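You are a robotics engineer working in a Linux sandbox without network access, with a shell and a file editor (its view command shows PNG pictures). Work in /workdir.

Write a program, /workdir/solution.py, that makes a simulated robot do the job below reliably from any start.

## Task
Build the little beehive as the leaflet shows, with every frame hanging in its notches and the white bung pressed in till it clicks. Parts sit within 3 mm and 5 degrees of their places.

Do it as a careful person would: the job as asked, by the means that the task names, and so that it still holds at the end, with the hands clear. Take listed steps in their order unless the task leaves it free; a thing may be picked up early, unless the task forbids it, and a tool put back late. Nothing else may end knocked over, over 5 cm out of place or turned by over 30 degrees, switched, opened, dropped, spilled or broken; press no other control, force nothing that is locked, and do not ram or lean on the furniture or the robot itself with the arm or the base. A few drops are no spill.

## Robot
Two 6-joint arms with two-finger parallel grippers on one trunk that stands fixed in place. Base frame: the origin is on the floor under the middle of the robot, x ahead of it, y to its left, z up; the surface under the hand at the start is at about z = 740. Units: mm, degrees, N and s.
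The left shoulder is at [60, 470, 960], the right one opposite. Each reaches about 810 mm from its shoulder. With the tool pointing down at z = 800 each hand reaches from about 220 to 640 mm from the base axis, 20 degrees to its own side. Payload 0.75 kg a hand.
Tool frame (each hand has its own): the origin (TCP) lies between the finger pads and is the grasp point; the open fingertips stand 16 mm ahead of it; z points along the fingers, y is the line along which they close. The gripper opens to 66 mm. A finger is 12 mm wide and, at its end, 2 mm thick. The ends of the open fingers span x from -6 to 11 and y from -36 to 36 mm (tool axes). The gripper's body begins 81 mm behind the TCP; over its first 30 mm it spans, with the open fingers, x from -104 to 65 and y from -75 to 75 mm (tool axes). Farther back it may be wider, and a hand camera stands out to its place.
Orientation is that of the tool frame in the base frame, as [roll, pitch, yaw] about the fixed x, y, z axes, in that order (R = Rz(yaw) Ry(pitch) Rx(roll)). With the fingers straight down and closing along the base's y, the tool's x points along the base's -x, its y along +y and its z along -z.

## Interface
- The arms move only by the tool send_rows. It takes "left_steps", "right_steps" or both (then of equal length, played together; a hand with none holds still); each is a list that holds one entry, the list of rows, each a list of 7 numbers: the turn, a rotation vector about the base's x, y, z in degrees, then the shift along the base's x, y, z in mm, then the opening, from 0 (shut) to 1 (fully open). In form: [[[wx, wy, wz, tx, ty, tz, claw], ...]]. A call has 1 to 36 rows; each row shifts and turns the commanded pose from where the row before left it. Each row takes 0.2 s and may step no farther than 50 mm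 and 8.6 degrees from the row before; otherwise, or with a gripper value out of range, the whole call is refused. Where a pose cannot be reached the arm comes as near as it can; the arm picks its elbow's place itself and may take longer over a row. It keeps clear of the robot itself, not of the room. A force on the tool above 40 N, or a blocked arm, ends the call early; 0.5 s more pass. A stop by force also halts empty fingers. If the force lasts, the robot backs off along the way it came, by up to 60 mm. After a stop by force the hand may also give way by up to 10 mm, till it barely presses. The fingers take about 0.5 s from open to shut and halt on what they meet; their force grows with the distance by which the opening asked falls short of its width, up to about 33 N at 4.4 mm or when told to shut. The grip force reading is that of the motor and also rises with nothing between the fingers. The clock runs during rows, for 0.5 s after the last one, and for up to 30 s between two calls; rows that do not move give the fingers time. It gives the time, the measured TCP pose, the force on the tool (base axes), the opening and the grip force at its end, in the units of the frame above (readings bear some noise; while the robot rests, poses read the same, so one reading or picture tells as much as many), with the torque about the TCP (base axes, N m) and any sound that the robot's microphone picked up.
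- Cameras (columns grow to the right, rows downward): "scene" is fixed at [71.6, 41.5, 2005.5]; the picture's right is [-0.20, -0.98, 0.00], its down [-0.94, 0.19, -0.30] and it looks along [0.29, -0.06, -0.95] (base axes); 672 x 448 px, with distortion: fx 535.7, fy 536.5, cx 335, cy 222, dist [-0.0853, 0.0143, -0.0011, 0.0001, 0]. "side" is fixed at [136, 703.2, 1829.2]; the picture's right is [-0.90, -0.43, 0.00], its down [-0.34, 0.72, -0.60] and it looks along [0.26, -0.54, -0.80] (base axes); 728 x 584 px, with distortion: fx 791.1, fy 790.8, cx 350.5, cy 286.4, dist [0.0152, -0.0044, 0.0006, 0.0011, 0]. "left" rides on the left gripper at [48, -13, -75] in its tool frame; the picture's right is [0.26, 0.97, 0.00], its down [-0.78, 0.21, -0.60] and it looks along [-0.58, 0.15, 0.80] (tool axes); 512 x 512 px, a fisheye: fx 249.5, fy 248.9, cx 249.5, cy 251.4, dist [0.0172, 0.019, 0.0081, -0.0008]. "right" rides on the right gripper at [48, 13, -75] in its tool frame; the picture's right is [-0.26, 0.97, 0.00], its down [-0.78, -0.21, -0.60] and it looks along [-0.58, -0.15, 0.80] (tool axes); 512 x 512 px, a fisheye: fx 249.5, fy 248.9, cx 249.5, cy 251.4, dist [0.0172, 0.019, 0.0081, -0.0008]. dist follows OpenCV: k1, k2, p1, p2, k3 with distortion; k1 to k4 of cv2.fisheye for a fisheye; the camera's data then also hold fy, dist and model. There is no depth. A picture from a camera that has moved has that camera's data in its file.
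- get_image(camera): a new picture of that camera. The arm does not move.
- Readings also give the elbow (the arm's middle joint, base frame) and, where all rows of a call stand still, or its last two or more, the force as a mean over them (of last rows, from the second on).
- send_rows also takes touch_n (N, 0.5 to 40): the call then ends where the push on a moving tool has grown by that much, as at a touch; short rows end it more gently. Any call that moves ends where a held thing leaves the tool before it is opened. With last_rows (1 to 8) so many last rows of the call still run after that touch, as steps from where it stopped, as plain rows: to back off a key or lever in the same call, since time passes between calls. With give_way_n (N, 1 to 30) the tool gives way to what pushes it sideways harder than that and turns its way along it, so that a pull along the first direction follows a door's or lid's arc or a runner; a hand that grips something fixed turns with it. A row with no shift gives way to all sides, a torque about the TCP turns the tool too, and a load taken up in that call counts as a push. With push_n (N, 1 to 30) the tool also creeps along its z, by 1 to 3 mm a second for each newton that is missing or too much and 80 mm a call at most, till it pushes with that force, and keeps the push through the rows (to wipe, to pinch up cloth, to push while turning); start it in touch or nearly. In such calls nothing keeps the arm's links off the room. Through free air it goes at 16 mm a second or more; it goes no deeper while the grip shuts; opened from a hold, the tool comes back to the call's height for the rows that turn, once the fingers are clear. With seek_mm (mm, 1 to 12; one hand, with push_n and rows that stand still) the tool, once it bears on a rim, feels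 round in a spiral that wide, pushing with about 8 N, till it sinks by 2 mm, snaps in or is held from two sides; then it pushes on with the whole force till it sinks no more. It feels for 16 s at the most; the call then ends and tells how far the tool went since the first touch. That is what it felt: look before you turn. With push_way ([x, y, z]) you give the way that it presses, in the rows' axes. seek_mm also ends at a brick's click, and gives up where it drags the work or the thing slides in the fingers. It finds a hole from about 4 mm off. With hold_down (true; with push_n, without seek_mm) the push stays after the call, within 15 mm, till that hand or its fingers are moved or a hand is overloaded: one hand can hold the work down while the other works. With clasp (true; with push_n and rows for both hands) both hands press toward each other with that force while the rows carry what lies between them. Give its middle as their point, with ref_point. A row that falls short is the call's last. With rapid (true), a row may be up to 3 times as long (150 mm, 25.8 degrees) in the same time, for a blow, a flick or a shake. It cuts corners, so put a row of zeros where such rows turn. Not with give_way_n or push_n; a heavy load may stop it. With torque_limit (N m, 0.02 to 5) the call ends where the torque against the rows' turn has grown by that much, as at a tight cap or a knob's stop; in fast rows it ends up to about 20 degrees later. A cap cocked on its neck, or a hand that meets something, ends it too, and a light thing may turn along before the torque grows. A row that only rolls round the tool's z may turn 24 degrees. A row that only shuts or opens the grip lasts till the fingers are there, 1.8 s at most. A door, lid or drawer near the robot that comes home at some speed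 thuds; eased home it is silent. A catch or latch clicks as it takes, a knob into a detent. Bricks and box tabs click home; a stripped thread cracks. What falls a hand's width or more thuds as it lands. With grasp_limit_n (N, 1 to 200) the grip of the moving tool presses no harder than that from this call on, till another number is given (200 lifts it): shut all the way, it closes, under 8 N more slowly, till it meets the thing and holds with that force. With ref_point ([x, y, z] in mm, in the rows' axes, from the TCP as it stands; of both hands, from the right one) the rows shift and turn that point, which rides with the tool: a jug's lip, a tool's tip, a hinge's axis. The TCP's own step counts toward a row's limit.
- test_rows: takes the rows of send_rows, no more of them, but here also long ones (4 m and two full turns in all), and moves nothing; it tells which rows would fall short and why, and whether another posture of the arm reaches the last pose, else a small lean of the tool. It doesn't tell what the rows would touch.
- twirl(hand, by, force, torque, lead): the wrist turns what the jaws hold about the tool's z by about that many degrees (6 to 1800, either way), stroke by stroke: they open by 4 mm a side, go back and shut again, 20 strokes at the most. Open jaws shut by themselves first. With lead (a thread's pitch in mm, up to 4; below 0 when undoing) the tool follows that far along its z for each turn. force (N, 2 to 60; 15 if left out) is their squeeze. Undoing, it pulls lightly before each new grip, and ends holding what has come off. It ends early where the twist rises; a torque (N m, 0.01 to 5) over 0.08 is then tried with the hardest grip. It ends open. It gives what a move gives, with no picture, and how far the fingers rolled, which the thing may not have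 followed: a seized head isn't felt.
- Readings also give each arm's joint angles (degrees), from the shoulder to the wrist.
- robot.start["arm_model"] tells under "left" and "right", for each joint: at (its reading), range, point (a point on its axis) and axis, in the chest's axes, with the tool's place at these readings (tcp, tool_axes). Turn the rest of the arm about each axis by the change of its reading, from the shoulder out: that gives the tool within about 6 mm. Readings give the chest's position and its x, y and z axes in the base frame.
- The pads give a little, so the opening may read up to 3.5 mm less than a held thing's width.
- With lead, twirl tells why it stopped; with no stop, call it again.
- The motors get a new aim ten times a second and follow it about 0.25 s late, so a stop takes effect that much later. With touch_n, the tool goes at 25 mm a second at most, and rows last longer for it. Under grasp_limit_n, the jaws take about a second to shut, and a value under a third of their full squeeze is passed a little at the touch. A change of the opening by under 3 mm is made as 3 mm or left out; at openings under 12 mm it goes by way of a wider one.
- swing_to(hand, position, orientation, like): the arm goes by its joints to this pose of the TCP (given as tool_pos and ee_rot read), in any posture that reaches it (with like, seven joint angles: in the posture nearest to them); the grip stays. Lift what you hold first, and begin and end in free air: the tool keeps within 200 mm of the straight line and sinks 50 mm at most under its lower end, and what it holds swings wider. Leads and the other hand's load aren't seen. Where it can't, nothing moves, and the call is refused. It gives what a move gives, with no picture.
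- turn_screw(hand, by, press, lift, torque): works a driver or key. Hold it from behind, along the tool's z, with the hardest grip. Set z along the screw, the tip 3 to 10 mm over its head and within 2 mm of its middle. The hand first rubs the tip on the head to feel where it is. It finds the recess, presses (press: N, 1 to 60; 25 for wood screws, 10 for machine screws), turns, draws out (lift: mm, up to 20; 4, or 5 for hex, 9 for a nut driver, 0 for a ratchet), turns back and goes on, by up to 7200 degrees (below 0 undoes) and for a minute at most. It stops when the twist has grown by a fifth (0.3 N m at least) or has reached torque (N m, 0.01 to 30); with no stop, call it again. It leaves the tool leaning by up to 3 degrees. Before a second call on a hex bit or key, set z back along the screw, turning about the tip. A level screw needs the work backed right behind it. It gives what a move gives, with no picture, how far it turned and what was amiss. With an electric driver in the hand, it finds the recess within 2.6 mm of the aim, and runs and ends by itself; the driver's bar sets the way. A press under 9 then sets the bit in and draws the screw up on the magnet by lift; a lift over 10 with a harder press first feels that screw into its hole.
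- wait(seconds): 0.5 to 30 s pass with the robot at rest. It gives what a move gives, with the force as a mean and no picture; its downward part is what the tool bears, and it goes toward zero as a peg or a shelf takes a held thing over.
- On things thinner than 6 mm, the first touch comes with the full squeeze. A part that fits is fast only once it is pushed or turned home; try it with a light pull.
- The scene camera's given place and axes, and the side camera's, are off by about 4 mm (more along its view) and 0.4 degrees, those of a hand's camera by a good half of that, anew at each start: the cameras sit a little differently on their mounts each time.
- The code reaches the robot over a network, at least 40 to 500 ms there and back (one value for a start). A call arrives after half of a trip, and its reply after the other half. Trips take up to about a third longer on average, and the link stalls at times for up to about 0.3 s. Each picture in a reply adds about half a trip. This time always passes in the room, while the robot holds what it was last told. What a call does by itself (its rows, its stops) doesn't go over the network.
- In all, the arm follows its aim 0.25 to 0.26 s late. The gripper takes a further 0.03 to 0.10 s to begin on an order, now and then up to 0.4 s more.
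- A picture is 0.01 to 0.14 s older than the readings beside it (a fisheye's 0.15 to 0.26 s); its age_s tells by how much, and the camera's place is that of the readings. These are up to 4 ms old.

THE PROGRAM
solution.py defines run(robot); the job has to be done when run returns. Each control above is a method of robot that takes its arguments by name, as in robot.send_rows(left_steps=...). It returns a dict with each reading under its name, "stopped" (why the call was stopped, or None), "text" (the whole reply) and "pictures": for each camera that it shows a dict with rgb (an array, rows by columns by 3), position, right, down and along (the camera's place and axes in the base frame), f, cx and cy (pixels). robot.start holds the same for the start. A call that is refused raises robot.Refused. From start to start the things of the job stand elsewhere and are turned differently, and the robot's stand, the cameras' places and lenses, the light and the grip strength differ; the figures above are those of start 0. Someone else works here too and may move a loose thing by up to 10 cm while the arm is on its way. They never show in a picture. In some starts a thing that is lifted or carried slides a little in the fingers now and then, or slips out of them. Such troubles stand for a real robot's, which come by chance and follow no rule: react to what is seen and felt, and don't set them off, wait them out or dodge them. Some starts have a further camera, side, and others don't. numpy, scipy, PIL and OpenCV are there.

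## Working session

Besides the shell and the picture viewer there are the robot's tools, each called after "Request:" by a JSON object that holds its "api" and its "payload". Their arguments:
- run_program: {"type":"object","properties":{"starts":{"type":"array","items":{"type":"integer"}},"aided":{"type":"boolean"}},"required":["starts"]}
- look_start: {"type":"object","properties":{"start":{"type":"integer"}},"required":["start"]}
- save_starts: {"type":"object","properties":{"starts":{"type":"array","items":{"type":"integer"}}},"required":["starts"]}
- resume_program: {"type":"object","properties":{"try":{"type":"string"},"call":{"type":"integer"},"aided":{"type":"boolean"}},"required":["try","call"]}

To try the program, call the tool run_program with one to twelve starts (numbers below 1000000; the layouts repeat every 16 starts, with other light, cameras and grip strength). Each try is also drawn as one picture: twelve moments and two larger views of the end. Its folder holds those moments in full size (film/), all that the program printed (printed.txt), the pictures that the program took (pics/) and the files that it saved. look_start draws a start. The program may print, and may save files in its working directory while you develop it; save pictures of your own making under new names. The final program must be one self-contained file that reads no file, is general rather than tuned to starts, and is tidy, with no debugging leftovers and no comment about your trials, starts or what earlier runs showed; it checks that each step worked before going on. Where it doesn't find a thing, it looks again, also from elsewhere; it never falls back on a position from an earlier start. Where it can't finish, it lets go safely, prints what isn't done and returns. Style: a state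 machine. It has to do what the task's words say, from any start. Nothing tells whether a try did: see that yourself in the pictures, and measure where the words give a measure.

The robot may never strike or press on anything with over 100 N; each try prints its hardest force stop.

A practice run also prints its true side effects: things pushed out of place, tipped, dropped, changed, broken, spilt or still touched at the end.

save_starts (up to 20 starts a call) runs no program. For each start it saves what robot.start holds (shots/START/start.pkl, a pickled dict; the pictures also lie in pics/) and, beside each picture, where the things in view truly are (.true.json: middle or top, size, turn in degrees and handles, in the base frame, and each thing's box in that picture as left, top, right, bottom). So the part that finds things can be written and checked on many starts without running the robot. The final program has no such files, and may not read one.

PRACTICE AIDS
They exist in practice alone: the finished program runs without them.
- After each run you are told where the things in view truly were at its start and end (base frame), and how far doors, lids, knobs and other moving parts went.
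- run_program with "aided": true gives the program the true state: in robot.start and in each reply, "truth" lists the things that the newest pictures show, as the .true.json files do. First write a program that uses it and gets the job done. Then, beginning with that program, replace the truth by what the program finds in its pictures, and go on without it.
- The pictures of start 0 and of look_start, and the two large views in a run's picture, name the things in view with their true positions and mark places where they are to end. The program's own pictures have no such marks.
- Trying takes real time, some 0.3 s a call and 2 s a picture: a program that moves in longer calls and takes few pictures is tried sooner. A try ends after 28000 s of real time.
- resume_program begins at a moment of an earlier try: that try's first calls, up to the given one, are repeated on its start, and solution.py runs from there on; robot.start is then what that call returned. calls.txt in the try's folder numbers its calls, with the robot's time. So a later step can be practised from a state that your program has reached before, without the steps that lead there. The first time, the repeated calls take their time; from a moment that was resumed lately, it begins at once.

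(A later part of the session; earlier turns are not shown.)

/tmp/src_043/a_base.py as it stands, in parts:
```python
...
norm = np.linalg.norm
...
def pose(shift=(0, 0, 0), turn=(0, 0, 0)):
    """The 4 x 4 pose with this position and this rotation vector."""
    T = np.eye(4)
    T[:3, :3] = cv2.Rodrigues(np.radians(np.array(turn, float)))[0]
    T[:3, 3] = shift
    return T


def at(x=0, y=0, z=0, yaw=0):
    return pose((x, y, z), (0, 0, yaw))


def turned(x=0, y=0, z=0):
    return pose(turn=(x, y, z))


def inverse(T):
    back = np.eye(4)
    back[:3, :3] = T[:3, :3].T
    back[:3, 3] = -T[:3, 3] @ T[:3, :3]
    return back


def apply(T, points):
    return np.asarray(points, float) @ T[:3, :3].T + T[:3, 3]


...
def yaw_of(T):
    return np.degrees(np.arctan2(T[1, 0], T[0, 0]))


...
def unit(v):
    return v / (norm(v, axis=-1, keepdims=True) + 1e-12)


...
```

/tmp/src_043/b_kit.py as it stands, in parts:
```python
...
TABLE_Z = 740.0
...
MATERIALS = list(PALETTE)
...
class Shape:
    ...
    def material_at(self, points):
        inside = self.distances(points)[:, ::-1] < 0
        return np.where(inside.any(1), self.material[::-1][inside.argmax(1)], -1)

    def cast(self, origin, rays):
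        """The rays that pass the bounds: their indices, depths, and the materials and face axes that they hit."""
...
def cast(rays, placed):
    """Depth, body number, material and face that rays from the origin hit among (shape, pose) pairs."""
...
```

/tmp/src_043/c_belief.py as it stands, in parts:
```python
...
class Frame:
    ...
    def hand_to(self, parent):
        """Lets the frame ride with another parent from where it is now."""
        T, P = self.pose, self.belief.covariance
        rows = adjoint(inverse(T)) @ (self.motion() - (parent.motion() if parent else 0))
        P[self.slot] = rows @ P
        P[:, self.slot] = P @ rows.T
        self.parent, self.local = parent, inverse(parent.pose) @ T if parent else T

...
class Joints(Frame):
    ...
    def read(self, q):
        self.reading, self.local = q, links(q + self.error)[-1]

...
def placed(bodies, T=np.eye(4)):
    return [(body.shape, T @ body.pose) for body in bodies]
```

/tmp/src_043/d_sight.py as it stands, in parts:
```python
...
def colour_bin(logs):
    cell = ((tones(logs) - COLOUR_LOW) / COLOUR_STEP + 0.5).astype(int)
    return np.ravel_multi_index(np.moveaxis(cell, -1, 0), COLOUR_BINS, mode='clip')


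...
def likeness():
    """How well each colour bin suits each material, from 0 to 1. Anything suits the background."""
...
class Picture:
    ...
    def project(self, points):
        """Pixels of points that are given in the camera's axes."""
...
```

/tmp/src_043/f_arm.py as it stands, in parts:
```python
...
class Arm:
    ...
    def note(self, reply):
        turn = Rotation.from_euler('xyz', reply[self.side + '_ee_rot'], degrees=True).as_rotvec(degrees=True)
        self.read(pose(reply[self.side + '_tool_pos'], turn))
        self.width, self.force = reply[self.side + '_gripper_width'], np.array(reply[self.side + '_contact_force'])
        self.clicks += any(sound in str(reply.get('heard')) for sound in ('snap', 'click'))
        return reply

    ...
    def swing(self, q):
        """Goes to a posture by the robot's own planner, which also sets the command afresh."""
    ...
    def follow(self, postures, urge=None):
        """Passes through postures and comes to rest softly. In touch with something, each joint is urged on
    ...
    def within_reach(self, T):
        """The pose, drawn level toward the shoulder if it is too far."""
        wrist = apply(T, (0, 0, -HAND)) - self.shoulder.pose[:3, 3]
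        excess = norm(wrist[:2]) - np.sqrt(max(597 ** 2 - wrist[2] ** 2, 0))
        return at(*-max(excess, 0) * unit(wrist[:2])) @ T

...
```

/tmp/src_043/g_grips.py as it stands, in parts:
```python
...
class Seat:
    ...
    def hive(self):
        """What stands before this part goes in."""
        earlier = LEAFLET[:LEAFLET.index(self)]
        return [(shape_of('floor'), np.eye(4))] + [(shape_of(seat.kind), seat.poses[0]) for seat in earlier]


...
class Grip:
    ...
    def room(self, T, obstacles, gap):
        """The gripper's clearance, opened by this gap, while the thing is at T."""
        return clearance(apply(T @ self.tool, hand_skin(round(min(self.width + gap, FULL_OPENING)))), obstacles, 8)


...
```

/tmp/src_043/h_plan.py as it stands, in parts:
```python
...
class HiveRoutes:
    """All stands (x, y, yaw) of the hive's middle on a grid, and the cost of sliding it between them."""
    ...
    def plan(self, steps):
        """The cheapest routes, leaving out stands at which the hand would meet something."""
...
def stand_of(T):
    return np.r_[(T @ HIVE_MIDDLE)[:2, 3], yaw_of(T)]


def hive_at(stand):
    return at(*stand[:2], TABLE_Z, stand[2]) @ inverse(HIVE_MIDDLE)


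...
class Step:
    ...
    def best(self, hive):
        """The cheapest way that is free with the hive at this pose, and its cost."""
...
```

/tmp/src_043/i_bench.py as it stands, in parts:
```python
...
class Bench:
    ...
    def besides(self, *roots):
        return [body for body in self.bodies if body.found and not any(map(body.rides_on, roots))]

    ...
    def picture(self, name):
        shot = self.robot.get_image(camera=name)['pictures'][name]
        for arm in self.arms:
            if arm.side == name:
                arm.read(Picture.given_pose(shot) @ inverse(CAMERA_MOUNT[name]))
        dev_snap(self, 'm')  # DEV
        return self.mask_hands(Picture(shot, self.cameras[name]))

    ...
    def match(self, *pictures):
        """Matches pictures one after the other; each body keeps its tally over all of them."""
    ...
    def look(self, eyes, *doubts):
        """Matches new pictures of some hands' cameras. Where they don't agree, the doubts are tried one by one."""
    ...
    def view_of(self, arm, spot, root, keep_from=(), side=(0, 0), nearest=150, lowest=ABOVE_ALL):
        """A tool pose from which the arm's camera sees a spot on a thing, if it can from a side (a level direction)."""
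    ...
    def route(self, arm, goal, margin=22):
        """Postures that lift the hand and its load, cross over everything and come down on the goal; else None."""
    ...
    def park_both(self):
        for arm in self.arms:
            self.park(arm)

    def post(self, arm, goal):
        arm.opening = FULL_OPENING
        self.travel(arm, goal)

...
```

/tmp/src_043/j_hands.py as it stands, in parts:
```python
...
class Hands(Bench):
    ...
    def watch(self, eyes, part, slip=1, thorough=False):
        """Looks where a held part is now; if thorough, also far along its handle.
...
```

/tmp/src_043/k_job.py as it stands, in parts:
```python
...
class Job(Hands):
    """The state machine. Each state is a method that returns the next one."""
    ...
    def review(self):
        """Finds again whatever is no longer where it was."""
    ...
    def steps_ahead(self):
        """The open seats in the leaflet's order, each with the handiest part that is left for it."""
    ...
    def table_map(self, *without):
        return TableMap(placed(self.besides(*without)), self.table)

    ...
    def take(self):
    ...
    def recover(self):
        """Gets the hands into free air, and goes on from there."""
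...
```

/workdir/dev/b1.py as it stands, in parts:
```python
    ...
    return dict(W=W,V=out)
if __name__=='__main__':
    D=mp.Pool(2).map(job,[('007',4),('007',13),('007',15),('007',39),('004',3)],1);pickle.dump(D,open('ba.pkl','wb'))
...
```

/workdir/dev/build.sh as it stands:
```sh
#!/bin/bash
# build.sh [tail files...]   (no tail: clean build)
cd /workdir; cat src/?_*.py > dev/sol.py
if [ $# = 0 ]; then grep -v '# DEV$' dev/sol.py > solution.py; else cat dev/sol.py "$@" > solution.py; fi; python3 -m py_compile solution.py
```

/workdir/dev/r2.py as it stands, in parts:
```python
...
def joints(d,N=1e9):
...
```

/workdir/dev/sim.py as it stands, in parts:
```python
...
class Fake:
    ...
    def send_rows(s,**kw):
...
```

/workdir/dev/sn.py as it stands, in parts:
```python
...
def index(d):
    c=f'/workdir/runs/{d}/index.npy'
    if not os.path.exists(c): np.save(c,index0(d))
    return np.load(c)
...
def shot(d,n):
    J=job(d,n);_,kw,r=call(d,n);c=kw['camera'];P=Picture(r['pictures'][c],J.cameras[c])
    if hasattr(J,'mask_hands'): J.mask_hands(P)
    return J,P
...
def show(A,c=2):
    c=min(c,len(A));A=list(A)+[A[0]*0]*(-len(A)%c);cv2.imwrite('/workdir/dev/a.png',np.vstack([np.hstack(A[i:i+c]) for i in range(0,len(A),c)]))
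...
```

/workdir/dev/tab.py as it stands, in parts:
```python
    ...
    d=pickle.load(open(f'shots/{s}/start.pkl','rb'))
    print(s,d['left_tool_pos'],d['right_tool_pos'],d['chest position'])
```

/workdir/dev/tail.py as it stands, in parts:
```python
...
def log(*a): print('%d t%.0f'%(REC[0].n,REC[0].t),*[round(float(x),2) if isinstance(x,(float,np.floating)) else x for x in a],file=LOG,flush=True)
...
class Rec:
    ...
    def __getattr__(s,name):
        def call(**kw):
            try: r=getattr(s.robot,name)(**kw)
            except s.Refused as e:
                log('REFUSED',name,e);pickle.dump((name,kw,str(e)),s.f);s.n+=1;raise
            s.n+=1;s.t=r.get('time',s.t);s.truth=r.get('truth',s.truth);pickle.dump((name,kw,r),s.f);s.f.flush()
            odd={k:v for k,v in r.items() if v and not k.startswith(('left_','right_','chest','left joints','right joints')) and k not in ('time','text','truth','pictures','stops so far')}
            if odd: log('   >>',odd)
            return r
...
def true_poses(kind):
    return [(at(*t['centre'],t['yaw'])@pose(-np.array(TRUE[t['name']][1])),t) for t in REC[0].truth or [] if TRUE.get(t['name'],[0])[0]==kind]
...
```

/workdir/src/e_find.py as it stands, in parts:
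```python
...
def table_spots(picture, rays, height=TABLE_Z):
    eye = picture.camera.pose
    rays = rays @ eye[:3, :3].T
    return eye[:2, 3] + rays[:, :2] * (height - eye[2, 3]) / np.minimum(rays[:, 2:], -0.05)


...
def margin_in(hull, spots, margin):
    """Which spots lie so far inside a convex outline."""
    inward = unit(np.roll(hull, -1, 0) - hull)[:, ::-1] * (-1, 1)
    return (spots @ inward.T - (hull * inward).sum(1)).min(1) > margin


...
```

```bash
cd /workdir/dev; cat > drops.py <<'E'

# ---- data on how parts land
def choose(J):
    g=np.random.default_rng(int(abs(J.robot.start['left_tool_pos'][0])*10)+int(J.robot.start['pictures']['scene']['rgb'].sum()%1000))
    J.review();steps=J.steps_ahead();total,routes=HiveRoutes(J.table_map(J.hive),stand_of(J.hive.pose)).plan(steps)
    for i in (12,g.choice([5,11]),4,g.choice([6,7,8,9,10]),g.choice([0,1,2,3])):
        st=steps[i];H=hive_at(routes[i][-1]);way=st.best(H)[1]
        if way is None or st.too_far: continue
        try:
            J.part,J.seat,J.base,J.way=st.part,st.seat,J.hive,way;arm=way.arm;part=st.part
            J.take();J.watch([arm],part,2)
            path=J.route(arm,arm.within_reach(H@at(z=st.seat.approach[0].height+10)@way.place@way.grip.tool),10)
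            k=int(g.integers(3,12));send=arm.send
            def cut(rows):
                rows=[[*map(float,r),0. if n<min(k,len(rows)-4) else min(arm.width+10,66)/66] for n,r in enumerate(rows)][:k+3]
                arm.note(arm.robot.send_rows(**{arm.side+'_steps':[rows]}))
            arm.send=cut;arm.follow(path);del arm.send
            arm.opening=arm.width;part.hand_to(None);arm.load=None;part.found=False;arm.swing(arm.joints.reading)
            spot=np.r_[apply(part.pose,part.shape.bounds.mean(0))[:2],TABLE_Z+40]
            J.park_both();ns=[]
            for name in J.fixed_cameras: J.match(J.picture(name));ns.append(REC[0].n)
            tr=[t for T,t in true_poses(part.kind)]
            across=np.cross(unit(spot-arm.shoulder.pose[:3,3]),(0,0,1))[:2]
            for side in (1,-1):
                J.post(arm,J.view_of(arm,spot,part,side=side*across,nearest=210));J.look([arm]);ns.append(REC[0].n)
                tr+=[t for T,t in true_poses(part.kind)]
            others=[apply(b.pose,b.shape.bounds.mean(0)) for b in J.besides() if b.kind==part.kind]
            t=max(tr,key=lambda t:min([norm(o-t['centre']) for o in others],default=0),default=None)
            log('DROP',repr(dict(kind=part.kind,index=J.bodies.index(part),k=k,ns=ns,spot=spot.round().tolist(),true=t and (t['centre'],t['yaw'],t['tilt']))))
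        except Setback as e:
            log('TROUBLE',e);J.recover()
            if any(a.load for a in J.arms): return None
    return None
Job.choose=choose
E
./build.sh dev/tail.py dev/drops.py; python3 - <<'E'
import pickle
f=open('/workdir/shots/0/start.pkl','rb')
import glob,json
print(open(glob.glob('/workdir/shots/0/pics/*scene.true.json')[0]).read()[:900])
E
```

```text
{"time_s": 0.0, "things": [{"name": "hive floor", "centre": [544.0, -142.0, 809.0], "size": [278.0, 148.0, 138.0], "yaw": -170.0, "tilt": 0, "foot_top_z": [740.0, 878.0], "box": [323, 116, 428, 231]}, {"name": "notched side wall", "centre": [572.0, 195.0, 798.0], "size": [201.0, 10.0, 100.0], "yaw": -84.0, "tilt": 0, "foot_top_z": [748.0, 848.0], "box": [187, 170, 275, 209]}, {"name": "notched side wall", "centre": [624.0, 200.0, 798.0], "size": [201.0, 10.0, 100.0], "yaw": -84.0, "tilt": 0, "foot_top_z": [748.0, 848.0], "box": [182, 151, 270, 190]}, {"name": "end wall", "centre": [527.0, 123.0, 798.0], "size": [112.0, 10.0, 100.0], "yaw": -84.0, "tilt": 0, "foot_top_z": [748.0, 848.0], "box": [239, 187, 290, 217]}, {"name": "entrance wall", "centre": [510.0, 258.0, 798.0], "size": [112.0, 18.0, 100.0], "yaw": -84.0, "tilt": 0, "foot_top_z": [748.0, 848.0], "box": [181, 203, 237, 232]}, 
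```

Request:
{"api": "run_program", "payload": {"starts": [3,4,5,6,8,10,11,15], "aided": true}}

```text
start 3: the program ran to its end; ended at 371 s after 152 calls; force stops 0; side effects: none; picture: runs/044_start3/film.png
truly, at the start (base frame, mm): hive floor middle [489.0, -54.0, 809.0], turned -85.0 degrees; notched side wall middle [531.0, 281.0, 798.0], turned -90.0 degrees; notched side wall middle [583.0, 281.0, 798.0], turned -90.0 degrees; end wall middle [479.0, 213.0, 798.0], turned -90.0 degrees; entrance wall middle [475.0, 349.0, 798.0], turned -90.0 degrees; wax frame middle [331.0, 352.0, 808.0], turned -78.0 degrees; wax frame middle [341.0, 309.0, 808.0], turned -78.0 degrees; wax frame middle [350.0, 267.0, 808.0], turned -78.0 degrees; wax frame middle [360.0, 224.0, 808.0], turned -78.0 degrees; queen excluder middle [369.0, 181.0, 802.0], turned -78.0 degrees; candy feeder middle [325.0, -167.0, 782.0], turned 128.0 degrees; entrance gate middle [281.0, 57.0, 770.0], turned -68.0 degrees; crown board middle [312.0, -415.0, 751.0], turned -80.0 degrees; hive roof middle [512.0, -428.0, 768.0], turned 90.0 degrees; feed hole bung middle [298.0, -258.0, 750.0], turned -82.0 degrees; frame cradle middle [350.0, 267.0, 791.0], turned -78.0 degrees
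truly, at the end (base frame, mm): hive floor middle [489.0, -54.0, 809.0], turned -85.0 degrees; notched side wall middle [538.0, 282.0, 798.0], turned -90.0 degrees; notched side wall middle [583.0, 281.0, 798.0], turned -90.0 degrees; end wall middle [472.0, 210.0, 798.0], turned -90.0 degrees; entrance wall middle [459.0, 335.0, 761.0], turned -168.0 degrees; wax frame middle [331.0, 352.0, 808.0], turned -78.0 degrees; wax frame middle [340.0, 309.0, 808.0], turned -78.0 degrees; wax frame middle [349.0, 267.0, 808.0], turned -78.0 degrees; wax frame middle [359.0, 224.0, 808.0], turned -78.0 degrees; queen excluder middle [369.0, 181.0, 802.0], turned -78.0 degrees; candy feeder middle [309.0, -141.0, 782.0], turned 116.0 degrees; entrance gate middle [351.0, 85.0, 766.0], turned -65.0 degrees; crown board middle [312.0, -415.0, 751.0], turned -80.0 degrees; hive roof middle [512.0, -428.0, 768.0], turned 90.0 degrees; feed hole bung middle [281.0, -245.0, 755.0], turned -129.0 degrees; slotted board middle [531.0, 281.0, 750.0], turned -90.0 degrees
Not fitted: side wall, side wall, end wall, entrance wall, gate, feeder, excluder, frame, frame, frame, frame, crown board, bung, roof

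start 4: the program ran to its end; ended at 333 s after 135 calls; force stops 0; side effects: none; picture: runs/044_start4/film.png
truly, at the start (base frame, mm): hive floor middle [453.0, -60.0, 809.0], turned -96.0 degrees; notched side wall middle [544.0, 282.0, 798.0], turned -90.0 degrees; notched side wall middle [596.0, 282.0, 798.0], turned -90.0 degrees; end wall middle [492.0, 214.0, 798.0], turned -90.0 degrees; entrance wall middle [488.0, 350.0, 798.0], turned -90.0 degrees; wax frame middle [357.0, 411.0, 808.0], turned -81.0 degrees; wax frame middle [364.0, 368.0, 808.0], turned -81.0 degrees; wax frame middle [370.0, 324.0, 808.0], turned -81.0 degrees; wax frame middle [377.0, 281.0, 808.0], turned -81.0 degrees; queen excluder middle [384.0, 237.0, 802.0], turned -81.0 degrees; candy feeder middle [615.0, -144.0, 782.0], turned -19.0 degrees; entrance gate middle [291.0, 70.0, 770.0], turned -103.0 degrees; crown board middle [333.0, -414.0, 751.0], turned -99.0 degrees; hive roof middle [549.0, -406.0, 768.0], turned -95.0 degrees; feed hole bung middle [626.0, 51.0, 750.0], turned 5.0 degrees; small parts block middle [295.0, 41.0, 753.0], turned -103.0 degrees
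truly, at the end (base frame, mm): hive floor middle [453.0, -60.0, 809.0], turned -96.0 degrees; notched side wall middle [544.0, 282.0, 798.0], turned -90.0 degrees; notched side wall middle [596.0, 282.0, 798.0], turned -90.0 degrees; end wall middle [486.0, 212.0, 798.0], turned -90.0 degrees; entrance wall middle [488.0, 350.0, 798.0], turned -90.0 degrees; wax frame middle [357.0, 411.0, 808.0], turned -81.0 degrees; wax frame middle [364.0, 368.0, 808.0], turned -81.0 degrees; wax frame middle [370.0, 324.0, 808.0], turned -81.0 degrees; wax frame middle [377.0, 281.0, 808.0], turned -81.0 degrees; queen excluder middle [384.0, 237.0, 802.0], turned -81.0 degrees; candy feeder middle [583.0, -153.0, 757.0], turned 155.0 degrees; entrance gate middle [221.0, 76.0, 751.0], turned -90.0 degrees; crown board middle [333.0, -414.0, 751.0], turned -99.0 degrees; hive roof middle [549.0, -406.0, 768.0], turned -95.0 degrees; feed hole bung middle [626.0, 51.0, 750.0], turned 5.0 degrees; slotted board middle [544.0, 282.0, 750.0], turned -90.0 degrees
Not fitted: side wall, side wall, end wall, entrance wall, gate, feeder, excluder, frame, frame, frame, frame, crown board, bung, roof

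start 5: the program ran to its end; ended at 337 s after 146 calls; force stops 0; side effects: none; picture: runs/044_start5/film.png
truly, at the start (base frame, mm): hive floor middle [540.0, -48.0, 809.0], turned 2.0 degrees; notched side wall middle [552.0, 251.0, 798.0], turned -90.0 degrees; notched side wall middle [604.0, 251.0, 798.0], turned -90.0 degrees; end wall middle [500.0, 183.0, 798.0], turned -90.0 degrees; entrance wall middle [496.0, 319.0, 798.0], turned -90.0 degrees; wax frame middle [391.0, 329.0, 808.0], turned -96.0 degrees; wax frame middle [386.0, 285.0, 808.0], turned -96.0 degrees; wax frame middle [382.0, 241.0, 808.0], turned -96.0 degrees; wax frame middle [378.0, 197.0, 808.0], turned -96.0 degrees; queen excluder middle [373.0, 154.0, 802.0], turned -96.0 degrees; candy feeder middle [401.0, -232.0, 782.0], turned 138.0 degrees; entrance gate middle [328.0, 42.0, 770.0], turned -86.0 degrees; crown board middle [415.0, -439.0, 751.0], turned -76.0 degrees; hive roof middle [738.0, -470.0, 768.0], turned 27.0 degrees; feed hole bung middle [299.0, -183.0, 750.0], turned 26.0 degrees; frame cradle middle [382.0, 241.0, 791.0], turned -96.0 degrees
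truly, at the end (base frame, mm): hive floor middle [540.0, -48.0, 809.0], turned 2.0 degrees; notched side wall middle [545.0, 251.0, 798.0], turned -90.0 degrees; notched side wall middle [566.0, 259.0, 796.0], turned -90.0 degrees; end wall middle [499.0, 184.0, 798.0], turned -90.0 degrees; entrance wall middle [496.0, 320.0, 798.0], turned -90.0 degrees; wax frame middle [391.0, 329.0, 808.0], turned -96.0 degrees; wax frame middle [386.0, 285.0, 808.0], turned -96.0 degrees; wax frame middle [382.0, 241.0, 808.0], turned -96.0 degrees; wax frame middle [378.0, 197.0, 808.0], turned -96.0 degrees; queen excluder middle [373.0, 154.0, 802.0], turned -96.0 degrees; candy feeder middle [393.0, -230.0, 782.0], turned 144.0 degrees; entrance gate middle [328.0, 12.0, 778.0], turned 31.0 degrees; crown board middle [489.0, -288.0, 751.0], turned -100.0 degrees; hive roof middle [738.0, -470.0, 768.0], turned 27.0 degrees; feed hole bung middle [301.0, -177.0, 750.0], turned 27.0 degrees; slotted board middle [552.0, 251.0, 750.0], turned -90.0 degrees
Not fitted: side wall, side wall, end wall, entrance wall, gate, feeder, excluder, frame, frame, frame, frame, crown board, bung, roof

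start 6: the program ran to its end; ended at 319 s after 143 calls; force stops 0; side effects: none; picture: runs/044_start6/film.png
truly, at the start (base frame, mm): hive floor middle [529.0, -8.0, 809.0], turned -120.0 degrees; notched side wall middle [604.0, 336.0, 798.0], turned -87.0 degrees; notched side wall middle [656.0, 338.0, 798.0], turned -87.0 degrees; end wall middle [556.0, 265.0, 798.0], turned -87.0 degrees; entrance wall middle [544.0, 400.0, 798.0], turned -87.0 degrees; wax frame middle [407.0, 383.0, 808.0], turned -99.0 degrees; wax frame middle [400.0, 340.0, 808.0], turned -99.0 degrees; wax frame middle [393.0, 296.0, 808.0], turned -99.0 degrees; wax frame middle [387.0, 253.0, 808.0], turned -99.0 degrees; queen excluder middle [380.0, 209.0, 802.0], turned -99.0 degrees; candy feeder middle [333.0, -95.0, 782.0], turned 165.0 degrees; entrance gate middle [325.0, 121.0, 770.0], turned -87.0 degrees; crown board middle [374.0, -360.0, 751.0], turned -99.0 degrees; hive roof middle [586.0, -350.0, 768.0], turned -81.0 degrees; feed hole bung middle [325.0, 4.0, 750.0], turned 79.0 degrees; small parts block middle [337.0, 95.0, 753.0], turned -87.0 degrees
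truly, at the end (base frame, mm): hive floor middle [529.0, -8.0, 809.0], turned -120.0 degrees; notched side wall middle [604.0, 335.0, 798.0], turned -87.0 degrees; notched side wall middle [633.0, 339.0, 798.0], turned -87.0 degrees; end wall middle [555.0, 265.0, 798.0], turned -87.0 degrees; entrance wall middle [544.0, 400.0, 798.0], turned -87.0 degrees; wax frame middle [405.0, 359.0, 853.0], turned -100.0 degrees; wax frame middle [400.0, 340.0, 808.0], turned -99.0 degrees; wax frame middle [393.0, 296.0, 808.0], turned -99.0 degrees; wax frame middle [387.0, 253.0, 808.0], turned -99.0 degrees; queen excluder middle [380.0, 209.0, 802.0], turned -99.0 degrees; candy feeder middle [333.0, -95.0, 782.0], turned 165.0 degrees; entrance gate middle [381.0, 137.0, 746.0], turned -176.0 degrees; crown board middle [376.0, -353.0, 751.0], turned -100.0 degrees; hive roof middle [586.0, -350.0, 768.0], turned -81.0 degrees; feed hole bung middle [325.0, 16.0, 750.0], turned 79.0 degrees; slotted board middle [604.0, 335.0, 750.0], turned -87.0 degrees
Not fitted: side wall, side wall, end wall, entrance wall, gate, feeder, excluder, frame, frame, frame, frame, crown board, bung, roof

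start 8: the program ran to its end; ended at 325 s after 136 calls; force stops 0; side effects: none; picture: runs/044_start8/film.png
truly, at the start (base frame, mm): hive floor middle [538.0, -3.0, 809.0], turned -90.0 degrees; notched side wall middle [570.0, 350.0, 798.0], turned -82.0 degrees; notched side wall middle [621.0, 357.0, 798.0], turned -82.0 degrees; end wall middle [527.0, 276.0, 798.0], turned -82.0 degrees; entrance wall middle [505.0, 410.0, 798.0], turned -82.0 degrees; wax frame middle [388.0, 371.0, 808.0], turned -96.0 degrees; wax frame middle [383.0, 327.0, 808.0], turned -96.0 degrees; wax frame middle [378.0, 284.0, 808.0], turned -96.0 degrees; wax frame middle [374.0, 240.0, 808.0], turned -96.0 degrees; queen excluder middle [369.0, 196.0, 802.0], turned -96.0 degrees; candy feeder middle [374.0, -111.0, 782.0], turned 173.0 degrees; entrance gate middle [386.0, 56.0, 770.0], turned -105.0 degrees; crown board middle [363.0, -338.0, 751.0], turned 88.0 degrees; hive roof middle [574.0, -363.0, 768.0], turned -72.0 degrees; feed hole bung middle [658.0, 115.0, 750.0], turned -129.0 degrees; small parts block middle [389.0, 27.0, 753.0], turned -105.0 degrees
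truly, at the end (base frame, mm): hive floor middle [538.0, -3.0, 809.0], turned -90.0 degrees; notched side wall middle [572.0, 350.0, 798.0], turned -83.0 degrees; notched side wall middle [594.0, 253.0, 810.0], turned -90.0 degrees; end wall middle [530.0, 271.0, 798.0], turned -83.0 degrees; entrance wall middle [515.0, 411.0, 799.0], turned -83.0 degrees; wax frame middle [423.0, 508.0, 752.0], turned 147.0 degrees; wax frame middle [401.0, 331.0, 808.0], turned -106.0 degrees; wax frame middle [391.0, 290.0, 808.0], turned -104.0 degrees; wax frame middle [380.0, 247.0, 808.0], turned -104.0 degrees; queen excluder middle [372.0, 204.0, 802.0], turned -104.0 degrees; candy feeder middle [374.0, -111.0, 782.0], turned 173.0 degrees; entrance gate middle [477.0, 148.0, 749.0], turned -81.0 degrees; crown board middle [407.0, -318.0, 770.0], turned 106.0 degrees; hive roof middle [575.0, -363.0, 768.0], turned -72.0 degrees; feed hole bung middle [595.0, 185.0, 750.0], turned 107.0 degrees; slotted board middle [572.0, 350.0, 750.0], turned -83.0 degrees
Not fitted: side wall, side wall, end wall, entrance wall, gate, feeder, excluder, frame, frame, frame, frame, crown board, bung, roof

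start 10: the program ran to its end; ended at 375 s after 151 calls; force stops 0; side effects: hv gate on the floor; picture: runs/044_start10/film.png
truly, at the start (base frame, mm): hive floor middle [565.0, 0.0, 809.0], turned -112.0 degrees; notched side wall middle [597.0, 335.0, 798.0], turned -78.0 degrees; notched side wall middle [647.0, 346.0, 798.0], turned -78.0 degrees; end wall middle [559.0, 258.0, 798.0], turned -78.0 degrees; entrance wall middle [528.0, 390.0, 798.0], turned -78.0 degrees; wax frame middle [360.0, 446.0, 808.0], turned -78.0 degrees; wax frame middle [369.0, 403.0, 808.0], turned -78.0 degrees; wax frame middle [378.0, 360.0, 808.0], turned -78.0 degrees; wax frame middle [388.0, 317.0, 808.0], turned -78.0 degrees; queen excluder middle [397.0, 274.0, 802.0], turned -78.0 degrees; candy feeder middle [363.0, -122.0, 782.0], turned 69.0 degrees; entrance gate middle [363.0, 114.0, 770.0], turned -105.0 degrees; crown board middle [401.0, -416.0, 751.0], turned 87.0 degrees; hive roof middle [586.0, -324.0, 768.0], turned -89.0 degrees; feed hole bung middle [400.0, -198.0, 750.0], turned -97.0 degrees; small parts block middle [366.0, 85.0, 753.0], turned -105.0 degrees
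truly, at the end (base frame, mm): hive floor middle [565.0, 0.0, 809.0], turned -112.0 degrees; notched side wall middle [597.0, 335.0, 798.0], turned -78.0 degrees; notched side wall middle [647.0, 346.0, 798.0], turned -78.0 degrees; end wall middle [559.0, 258.0, 798.0], turned -78.0 degrees; entrance wall middle [535.0, 346.0, 798.0], turned -103.0 degrees; wax frame middle [360.0, 446.0, 808.0], turned -78.0 degrees; wax frame middle [369.0, 403.0, 808.0], turned -78.0 degrees; wax frame middle [378.0, 360.0, 808.0], turned -78.0 degrees; wax frame middle [436.0, 231.0, 782.0], turned -86.0 degrees; queen excluder middle [397.0, 274.0, 802.0], turned -78.0 degrees; candy feeder middle [366.0, -115.0, 782.0], turned 74.0 degrees; entrance gate middle [300.0, -68.0, 16.0], turned 62.0 degrees; crown board middle [401.0, -416.0, 751.0], turned 87.0 degrees; hive roof middle [586.0, -324.0, 768.0], turned -89.0 degrees; feed hole bung middle [384.0, -193.0, 755.0], turned -105.0 degrees; slotted board middle [597.0, 335.0, 750.0], turned -78.0 degrees
Not fitted: side wall, side wall, end wall, entrance wall, gate, feeder, excluder, frame, frame, frame, frame, crown board, bung, roof

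start 11: the program ran to its end; ended at 315 s after 137 calls; force stops 0; side effects: hv gate on the floor; picture: runs/044_start11/film.png
truly, at the start (base frame, mm): hive floor middle [539.0, -76.0, 809.0], turned -88.0 degrees; notched side wall middle [559.0, 253.0, 798.0], turned -84.0 degrees; notched side wall middle [611.0, 259.0, 798.0], turned -84.0 degrees; end wall middle [515.0, 180.0, 798.0], turned -84.0 degrees; entrance wall middle [496.0, 315.0, 798.0], turned -84.0 degrees; wax frame middle [373.0, 365.0, 808.0], turned -92.0 degrees; wax frame middle [372.0, 321.0, 808.0], turned -92.0 degrees; wax frame middle [370.0, 277.0, 808.0], turned -92.0 degrees; wax frame middle [369.0, 233.0, 808.0], turned -92.0 degrees; queen excluder middle [368.0, 189.0, 802.0], turned -92.0 degrees; candy feeder middle [355.0, -133.0, 782.0], turned 13.0 degrees; entrance gate middle [378.0, 35.0, 770.0], turned -92.0 degrees; crown board middle [369.0, -429.0, 751.0], turned -82.0 degrees; hive roof middle [569.0, -453.0, 768.0], turned 81.0 degrees; feed hole bung middle [344.0, -275.0, 750.0], turned 102.0 degrees; small parts block middle [388.0, 8.0, 753.0], turned -92.0 degrees
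truly, at the end (base frame, mm): hive floor middle [539.0, -76.0, 809.0], turned -88.0 degrees; notched side wall middle [559.0, 253.0, 798.0], turned -84.0 degrees; notched side wall middle [611.0, 259.0, 798.0], turned -84.0 degrees; end wall middle [515.0, 180.0, 798.0], turned -84.0 degrees; entrance wall middle [496.0, 315.0, 798.0], turned -84.0 degrees; wax frame middle [373.0, 365.0, 808.0], turned -92.0 degrees; wax frame middle [372.0, 321.0, 808.0], turned -92.0 degrees; wax frame middle [370.0, 277.0, 808.0], turned -92.0 degrees; wax frame middle [369.0, 233.0, 808.0], turned -93.0 degrees; queen excluder middle [368.0, 189.0, 802.0], turned -92.0 degrees; candy feeder middle [373.0, -218.0, 757.0], turned -128.0 degrees; entrance gate middle [305.0, -90.0, 16.0], turned -165.0 degrees; crown board middle [369.0, -429.0, 751.0], turned -82.0 degrees; hive roof middle [569.0, -453.0, 768.0], turned 81.0 degrees; feed hole bung middle [335.0, -305.0, 750.0], turned 105.0 degrees; slotted board middle [559.0, 253.0, 750.0], turned -84.0 degrees
Not fitted: side wall, side wall, end wall, entrance wall, gate, feeder, excluder, frame, frame, frame, frame, crown board, bung, roof

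start 15: the program ran to its end; ended at 175 s after 78 calls; force stops 0; side effects: hv gate is still touched; picture: runs/044_start15/film.png
truly, at the start (base frame, mm): hive floor middle [537.0, -51.0, 809.0], turned -3.0 degrees; notched side wall middle [584.0, 314.0, 798.0], turned -106.0 degrees; notched side wall middle [634.0, 300.0, 798.0], turned -106.0 degrees; end wall middle [515.0, 263.0, 798.0], turned -106.0 degrees; entrance wall middle [549.0, 395.0, 798.0], turned -106.0 degrees; wax frame middle [366.0, 415.0, 808.0], turned -88.0 degrees; wax frame middle [367.0, 371.0, 808.0], turned -88.0 degrees; wax frame middle [369.0, 327.0, 808.0], turned -88.0 degrees; wax frame middle [371.0, 283.0, 808.0], turned -88.0 degrees; queen excluder middle [373.0, 239.0, 802.0], turned -88.0 degrees; candy feeder middle [326.0, -112.0, 782.0], turned 16.0 degrees; entrance gate middle [323.0, 138.0, 770.0], turned -80.0 degrees; crown board middle [355.0, -337.0, 751.0], turned -95.0 degrees; hive roof middle [599.0, -363.0, 768.0], turned 26.0 degrees; feed hole bung middle [497.0, 78.0, 750.0], turned 95.0 degrees; frame cradle middle [369.0, 327.0, 791.0], turned -88.0 degrees
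truly, at the end (base frame, mm): hive floor middle [537.0, -51.0, 809.0], turned -3.0 degrees; notched side wall middle [584.0, 314.0, 798.0], turned -106.0 degrees; notched side wall middle [634.0, 300.0, 798.0], turned -106.0 degrees; end wall middle [515.0, 263.0, 798.0], turned -106.0 degrees; entrance wall middle [549.0, 395.0, 798.0], turned -106.0 degrees; wax frame middle [366.0, 415.0, 808.0], turned -88.0 degrees; wax frame middle [367.0, 371.0, 808.0], turned -88.0 degrees; wax frame middle [369.0, 327.0, 808.0], turned -88.0 degrees; wax frame middle [371.0, 283.0, 808.0], turned -88.0 degrees; queen excluder middle [373.0, 239.0, 802.0], turned -88.0 degrees; candy feeder middle [326.0, -112.0, 782.0], turned 16.0 degrees; entrance gate middle [324.0, 139.0, 792.0], turned -80.0 degrees; crown board middle [375.0, -324.0, 751.0], turned -86.0 degrees; hive roof middle [599.0, -363.0, 768.0], turned 26.0 degrees; feed hole bung middle [461.0, 53.0, 750.0], turned 157.0 degrees; small parts block middle [338.0, 113.0, 753.0], turned -80.0 degrees
```

```bash
cd /workdir/dev; export OMP_NUM_THREADS=1 OPENBLAS_NUM_THREADS=1; ./build.sh dev/tail.py; cat > dr.py <<'E'
from sn import *
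import glob
DROPS=[]
for f in sorted(glob.glob('/workdir/runs/044*/log.txt')):
    for l in open(f):
        if ' DROP ' in l: DROPS.append(dict(eval(l.split(' DROP ')[1].replace('np.int64','')),run=f.split('/')[3]))
if __name__=='__main__':
    A=[]
    for i,d in enumerate(DROPS):
        print(i,d['run'][4:],d['kind'],d['k'],d['true'],d['true'] and round(norm(np.subtract(d['true'][0],d['spot'])[:2])))
        J,P=shot(d['run'],d['ns'][-1]);c=d['true'][0] if d['true'] else d['spot'];p=P.project(apply(inverse(P.camera.pose),c));r=55 if d['kind'] in('bung','gate') else 120
        im=np.uint8(np.clip(np.exp(P.logs)-25,0,255))[:,:,::-1].copy();k=100/r
        im=cv2.warpAffine(im,np.array([[k,0,-k*(p[0]-r)],[0,k,-k*(p[1]-r)]]),(200,200));cv2.putText(im,f"{i} {d['kind'][:6]}",(3,14),0,.5,(255,0,0),2);A.append(im)
    show(A,8)
E
python3 dr.py; tail -5 ../runs/044_start15/log.txt | cut -c1-200
```

```text
0 start10 bung 5 ([384.0, -193.0, 755.0], -105.0, 90) 64
1 start10 feeder 3 ([366.0, -115.0, 782.0], 74.0, 0) 22
2 start10 gate 7 ([300.0, -68.0, 16.0], 62.0, 63) 208
3 start10 frame 9 ([436.0, 231.0, 782.0], -86.0, 0) 51
4 start10 entrance wall 10 ([535.0, 346.0, 798.0], -103.0, 0) 16
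5 start11 bung 9 ([413.0, -212.0, 750.0], 128.0, 0) 49
6 start11 feeder 7 ([373.0, -218.0, 757.0], -128.0, 90) 124
7 start11 gate 6 ([305.0, -90.0, 16.0], -165.0, 63) 161
8 start11 frame 4 ([369.0, 233.0, 808.0], -93.0, 0) 45
9 start11 entrance wall 3 ([496.0, 315.0, 798.0], -84.0, 0) 11
10 start15 bung 5 ([461.0, 53.0, 750.0], 157.0, 180) 57
11 start15 crown board 7 ([375.0, -324.0, 751.0], -86.0, 0) 89
12 start3 bung 3 ([281.0, -245.0, 755.0], -129.0, 90) 23
13 start3 feeder 7 ([309.0, -141.0, 782.0], 116.0, 0) 71
14 start3 gate 8 ([351.0, 85.0, 766.0], -65.0, 180) 72
15 start3 frame 3 ([349.0, 267.0, 808.0], -78.0, 0) 21
16 start3 entrance wall 10 ([459.0, 335.0, 761.0], -168.0, 95) 74
17 start4 feeder 5 ([583.0, -153.0, 757.0], 155.0, 90) 22
18 start4 gate 8 ([221.0, 76.0, 751.0], -90.0, 90) 145
19 start4 frame 3 ([370.0, 324.0, 808.0], -81.0, 0) 42
20 start4 end wall 4 ([486.0, 212.0, 798.0], -90.0, 9) 49
21 start5 bung 5 ([301.0, -177.0, 750.0], 27.0, 0) 47
22 start5 crown board 11 ([489.0, -288.0, 751.0], -100.0, 0) 65
23 start5 gate 4 ([328.0, 12.0, 778.0], 31.0, 96) 34
24 start5 frame 3 ([386.0, 285.0, 808.0], -96.0, 0) 35
25 start5 side wall 7 ([566.0, 259.0, 796.0], -90.0, 22) 16
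26 start6 bung 4 ([325.0, 16.0, 750.0], 79.0, 0) 16
27 start6 crown board 7 ([376.0, -353.0, 751.0], -100.0, 0) 54
28 start6 gate 9 ([381.0, 137.0, 746.0], -176.0, 69) 67
29 start6 frame 7 ([405.0, 359.0, 853.0], -100.0, 38) 80
30 start6 side wall 11 ([633.0, 339.0, 798.0], -87.0, 0) 62
31 start8 bung 10 ([595.0, 185.0, 750.0], 107.0, 0) 185
32 start8 crown board 8 ([407.0, -318.0, 770.0], 106.0, 17) 71
33 start8 gate 8 ([477.0, 148.0, 749.0], -81.0, 69) 107
34 start8 frame 5 ([423.0, 508.0, 752.0], 147.0, 89) 196
35 start8 side wall 9 ([594.0, 253.0, 810.0], -90.0, 0) 131
    self.drift = self.drift * np.exp(-abs(postures[-1] - start).max() / 15)
                                          ~~~~~~~~^^^^
TypeError: 'NoneType' object is not subscriptable

78 t175 END cpu 21.54
```

View /workdir/dev/a.png

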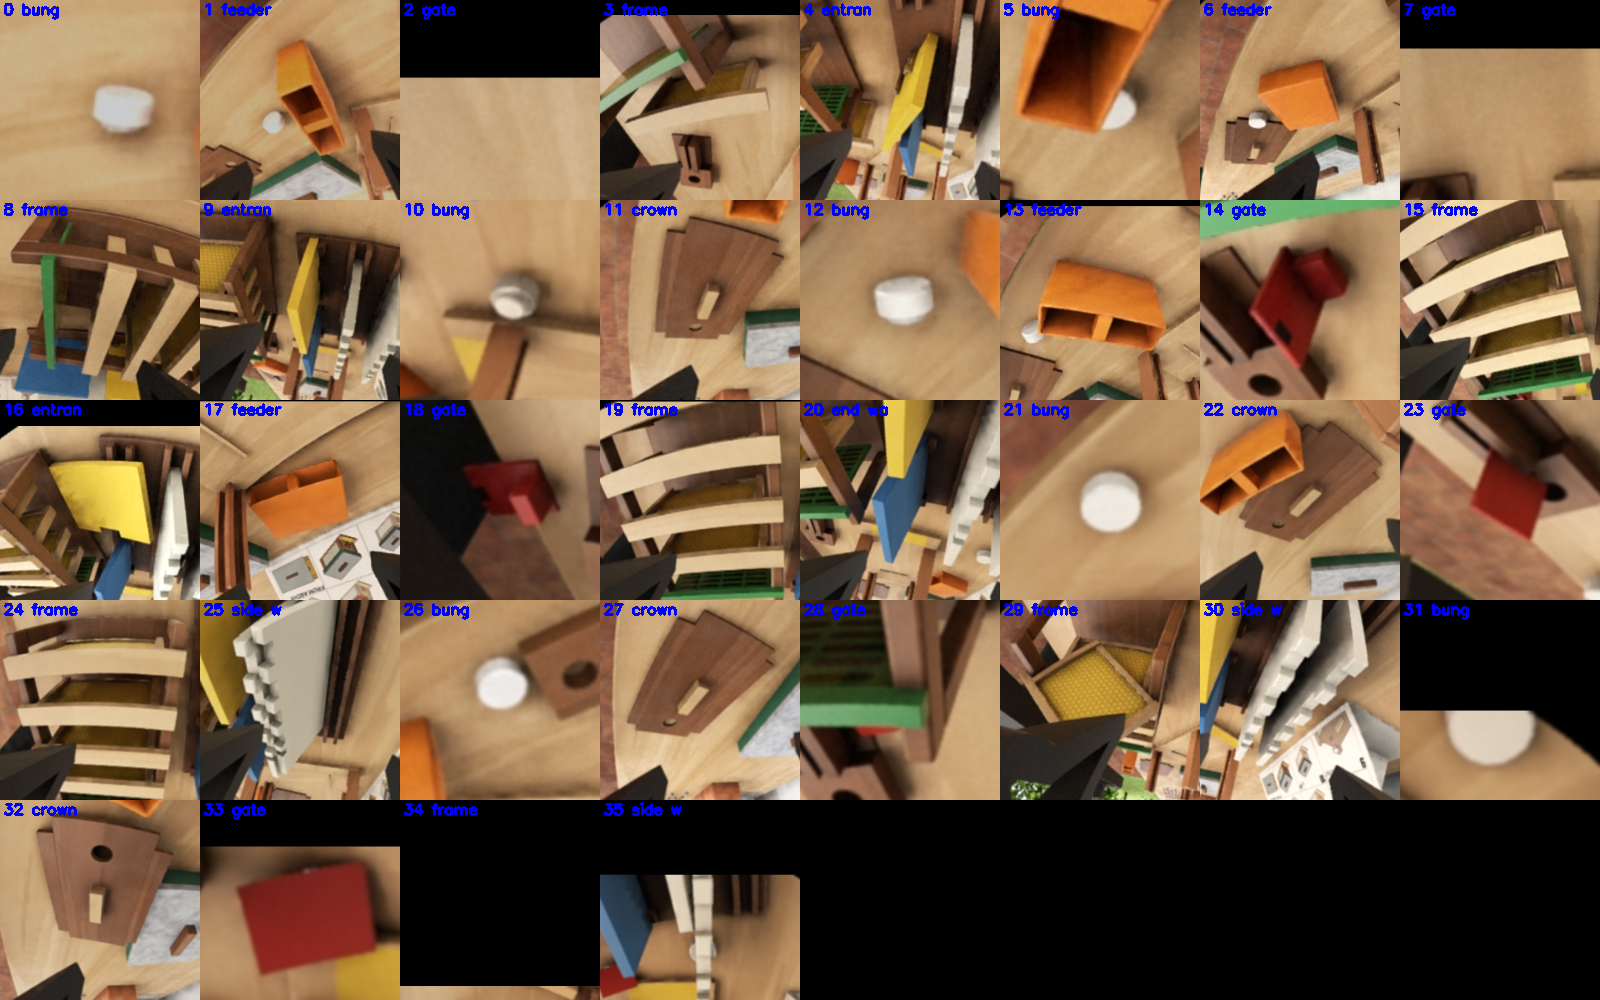

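```bash
cd /workdir/dev; export OMP_NUM_THREADS=1 OPENBLAS_NUM_THREADS=1; cat >> ../src/e_find.py <<'E'


class Clues:
    """How much each pixel of a picture speaks for each material, against what the known things would show there."""

    def __init__(self, picture, known, table):
        self.picture, self.eye, bins = picture, picture.camera.pose, colour_bin(picture.logs)
        rays = picture.rays(np.indices(bins.shape)[::-1].reshape(2, -1).T)
        depth, body, material, _ = cast(rays, placed(known, inverse(self.eye)))
        material[(body < 0) & margin_in(table, table_spots(picture, rays), 0)] = MATERIALS.index('table')
        suits = np.log(likeness() ** 0.4 + 0.1)
        self.depth, self.bins, self.suits = depth.reshape(bins.shape), bins, suits
        self.expected = suits[material.reshape(bins.shape), bins]

    def odds(self, points, materials):
        """How much the picture speaks for these materials at these points of the room."""
        seen = apply(inverse(self.eye), points)
        pixels = np.rint(self.picture.project(seen)).astype(int)
        inside = np.clip(pixels, 0, self.picture.size - 1)
        at_pixels = inside[..., 1], inside[..., 0]
        counts = (inside == pixels).all(-1) & (norm(seen, axis=-1) < self.depth[at_pixels] + 3)
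        counts &= self.picture.hidden[at_pixels] == 0
        return counts * (self.suits[materials, self.bins[at_pixels]] - self.expected[at_pixels])


class FallFinder:
    """Searches the clues of several pictures at once for a part that may lie or lean in any way."""
    SAMPLES = 400

    def __init__(self, shape, rng):
        areas = shape.half.prod(1, keepdims=True) / shape.half
        solid, axis = np.unravel_index(rng.choice(areas.size, self.SAMPLES, p=areas.ravel() / areas.sum()), areas.shape)
        spots, across = rng.uniform(-1, 1, (self.SAMPLES, 3)), np.eye(3)[axis]
        normals = across * np.sign(spots)
        points = shape.middle[solid] + shape.half[solid] * np.where(across, normals, spots)
        outer = np.all([shape.material_at(points + step * normals) < 0 for step in range(1, 32, 2)], 0)
        self.middle, self.rng, self.clues = shape.bounds.mean(0), rng, []
        self.points, self.normals = points[outer] - self.middle, normals[outer]
        self.material = shape.material[solid[outer]]

    def score(self, spots, turns, count):
        """How well the pictures bear out the part's first so many points, with its middle at spots and so turned."""
        matrices, total = turns.inv().as_matrix(), 0
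        points, normals = self.points[:count] @ matrices + spots[:, None], self.normals[:count] @ matrices
        for clues in self.clues:
            facing = np.maximum((unit(clues.eye[:3, 3] - points) * normals).sum(2), 0)
            total += (clues.odds(points, self.material[:count]) * facing).mean(1)
        return total / len(self.clues) - (points[..., 2] < TABLE_Z - 2).mean(1)

    def guesses(self, spot, count):
        """Places that put some point of the part where the pictures show that point's colour."""
        rng, trials = self.rng, 40 * count
        marks = np.c_[rng.normal(spot[:2], 100, (trials, 2)), TABLE_Z + rng.triangular(0, 0, 160, trials)]
        which = rng.integers(len(self.points), size=trials)
        votes = sum(clues.odds(marks, self.material[which]) for clues in self.clues)
        chosen = np.argsort(-votes)[np.int32(600 * rng.random(count) ** 3)]
        turns = (Rotation.from_euler('z', rng.uniform(0, 2 * np.pi, (count, 1)))
                 * Rotation.from_rotvec(rng.normal(0, 0.35, (count, 3)) * rng.integers(2, size=(count, 1)))
                 * Rotation.create_group('O')[rng.integers(24, size=count)])
        return marks[chosen] - turns.apply(self.points[which[chosen]]), turns

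    def find(self, spot):
        """The likeliest few poses near a spot, with their scores."""
        (spots, turns), radius = self.guesses(spot, 6000), norm(self.points, axis=1).mean()
        best = np.argsort(-self.score(spots, turns, 80))[:40]
        for step in np.geomspace(0.2, 0.02, 14):
            tries = np.repeat(best, 20)
            moves = self.rng.normal(0, step, (2, len(tries), 3)) * (np.arange(len(tries)) % 20 > 0)[:, None]
            spots, turns = spots[tries] + radius * moves[0], turns[tries] * Rotation.from_rotvec(moves[1])
            scores = self.score(spots, turns, 200)
            best = scores.reshape(-1, 20).argmax(1) + np.arange(0, len(tries), 20)
        return [(scores[i], pose(spots[i], turns[i].as_rotvec(degrees=True)) @ pose(-self.middle))
                for i in best[np.argsort(-scores[best])]]
E
./build.sh dev/tail.py; cat > dr2.py <<'E'
from dr import *
import time
A=[]
for i in map(int,sys.argv[1:]):
    d=DROPS[i];t0=time.time();F=None
    for n in d['ns']:
        J,P=shot(d['run'],n);part=J.bodies[d['index']];J.match(P);F=F or FallFinder(part.shape,J.rng);F.clues.append(Clues(P,J.besides(),J.table))
    t1=time.time();R=F.find(np.array(d['spot']))
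    def f(T): return '%s y%.0f t%.0f'%(np.round(apply(T,part.shape.bounds.mean(0))-d['true'][0]).astype(int),yaw_of(T),np.degrees(np.arccos(T[2,2])))
    print(i,d['kind'],d['true'][1:],'%.0f+%.0fs'%(t1-t0,time.time()-t1),' | '.join('%.2f %s'%(s,f(T)) for s,T in R[:3]))
E
python3 dr2.py 0 3 4 6 10 12 14 16 17 18 20 23 25 28 29 30 32 33 34 35
```

```text
0 bung (-105.0, 90) 2+2s 0.22 [ 8 12  0] y-108 t95 | 0.22 [ 7 10 -1] y-134 t93 | 0.22 [ 8 10  0] y-107 t93
3 frame (-86.0, 0) 1+2s 0.18 [ 3 12  0] y-86 t2 | 0.18 [ 4 14 -1] y-87 t1 | 0.18 [ 1 11  2] y-86 t7
4 entrance wall (-103.0, 0) 1+2s 0.30 [12 19 -3] y80 t14 | 0.29 [12 22  1] y78 t2 | 0.29 [13 23 -1] y77 t3
6 feeder (-128.0, 90) 2+2s 0.50 [ 2  3 -1] y-27 t90 | 0.50 [ 2  4 -1] y17 t89 | 0.49 [ 3  4 -1] y-122 t92
10 bung (157.0, 180) 2+2s 0.20 [372 174  31] y32 t29 | 0.19 [8 1 3] y136 t160 | 0.19 [366 174  36] y100 t116
12 bung (-129.0, 90) 1+2s 0.21 [2 1 2] y58 t119 | 0.21 [3 1 0] y143 t95 | 0.21 [3 1 2] y143 t118
14 gate (-65.0, 180) 1+2s 0.27 [3 1 1] y-63 t173 | 0.27 [3 0 0] y-64 t176 | 0.27 [4 1 1] y-64 t176
16 entrance wall (-168.0, 95) 1+2s 0.61 [6 1 6] y-165 t87 | 0.61 [5 1 5] y-166 t85 | 0.61 [5 2 6] y-165 t85
17 feeder (155.0, 90) 2+2s 0.60 [ 5 -1 -2] y87 t90 | 0.60 [ 5 -3 -1] y-57 t89 | 0.60 [ 4 -4 -1] y-126 t90
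18 gate (-90.0, 90) 1+2s 0.11 [7 1 0] y-92 t92 | 0.11 [6 1 0] y-96 t92 | 0.11 [7 1 1] y-91 t92
20 end wall (-90.0, 9) 1+2s 0.16 [ 5 -6  1] y137 t97 | 0.16 [ 5  6 -2] y-88 t9 | 0.16 [7 2 0] y91 t10
23 gate (31.0, 96) 2+2s 0.30 [ 4  5 -3] y20 t93 | 0.29 [ 4  3 -1] y27 t98 | 0.29 [ 3  3 -1] y40 t97
25 side wall (-90.0, 22) 1+2s 0.12 [-4  3  0] y90 t145 | 0.12 [-5  4  3] y91 t146 | 0.12 [-4 -2 -1] y90 t144
28 gate (-176.0, 69) 2+2s 0.24 [-12   7   0] y178 t65 | 0.24 [-14   7   1] y177 t61 | 0.24 [-15   7   2] y178 t64
29 frame (-100.0, 38) 1+2s 0.16 [-8  5 -1] y80 t36 | 0.15 [-8  4 -3] y77 t35 | 0.15 [-8  7 -4] y81 t34
30 side wall (-87.0, 0) 2+2s 0.23 [115 -47 -25] y-175 t115 | 0.22 [-11   5 -46] y94 t98 | 0.22 [118 -49 -33] y-177 t99
32 crown board (106.0, 17) 1+2s 0.32 [ 2 -3 -3] y-76 t13 | 0.32 [ 4 -6 -1] y-75 t14 | 0.32 [3 0 0] y-76 t13
33 gate (-81.0, 69) 1+2s 0.39 [ 3 -2 11] y106 t82 | 0.39 [ 6 -3 11] y108 t75 | 0.39 [ 1 -6  1] y94 t89
34 frame (147.0, 89) 1+2s 0.11 [ -19 -148  100] y92 t48 | 0.11 [ -23 -144   92] y-83 t18 | 0.11 [ -26 -148   95] y95 t61
35 side wall (-90.0, 0) 1+2s 0.15 [ 2  4 -2] y92 t5 | 0.15 [ 4  5 -3] y94 t0 | 0.15 [ 3 -8 -3] y90 t5
```

```bash
cd /workdir; diff -rq /tmp/src_043 src; ls /tmp/solution_042.py; ls -la runs/044_start3/rec.pkl runs/043_start265/rec.pkl runs/043_start264/rec.pkl; tail -3 src/e_find.py
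```

```text
Files /tmp/src_043/e_find.py and src/e_find.py differ
/tmp/solution_042.py
-rw-r--r-- 1 agent agent 283431237 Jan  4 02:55 runs/043_start264/rec.pkl
-rw-r--r-- 1 agent agent  55946471 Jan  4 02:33 runs/043_start265/rec.pkl
-rw-r--r-- 1 agent agent  48476794 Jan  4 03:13 runs/044_start3/rec.pkl
            best = scores.reshape(-1, 20).argmax(1) + np.arange(0, len(tries), 20)
        return [(scores[i], pose(spots[i], turns[i].as_rotvec(degrees=True)) @ pose(-self.middle))
                for i in best[np.argsort(-scores[best])]]
```

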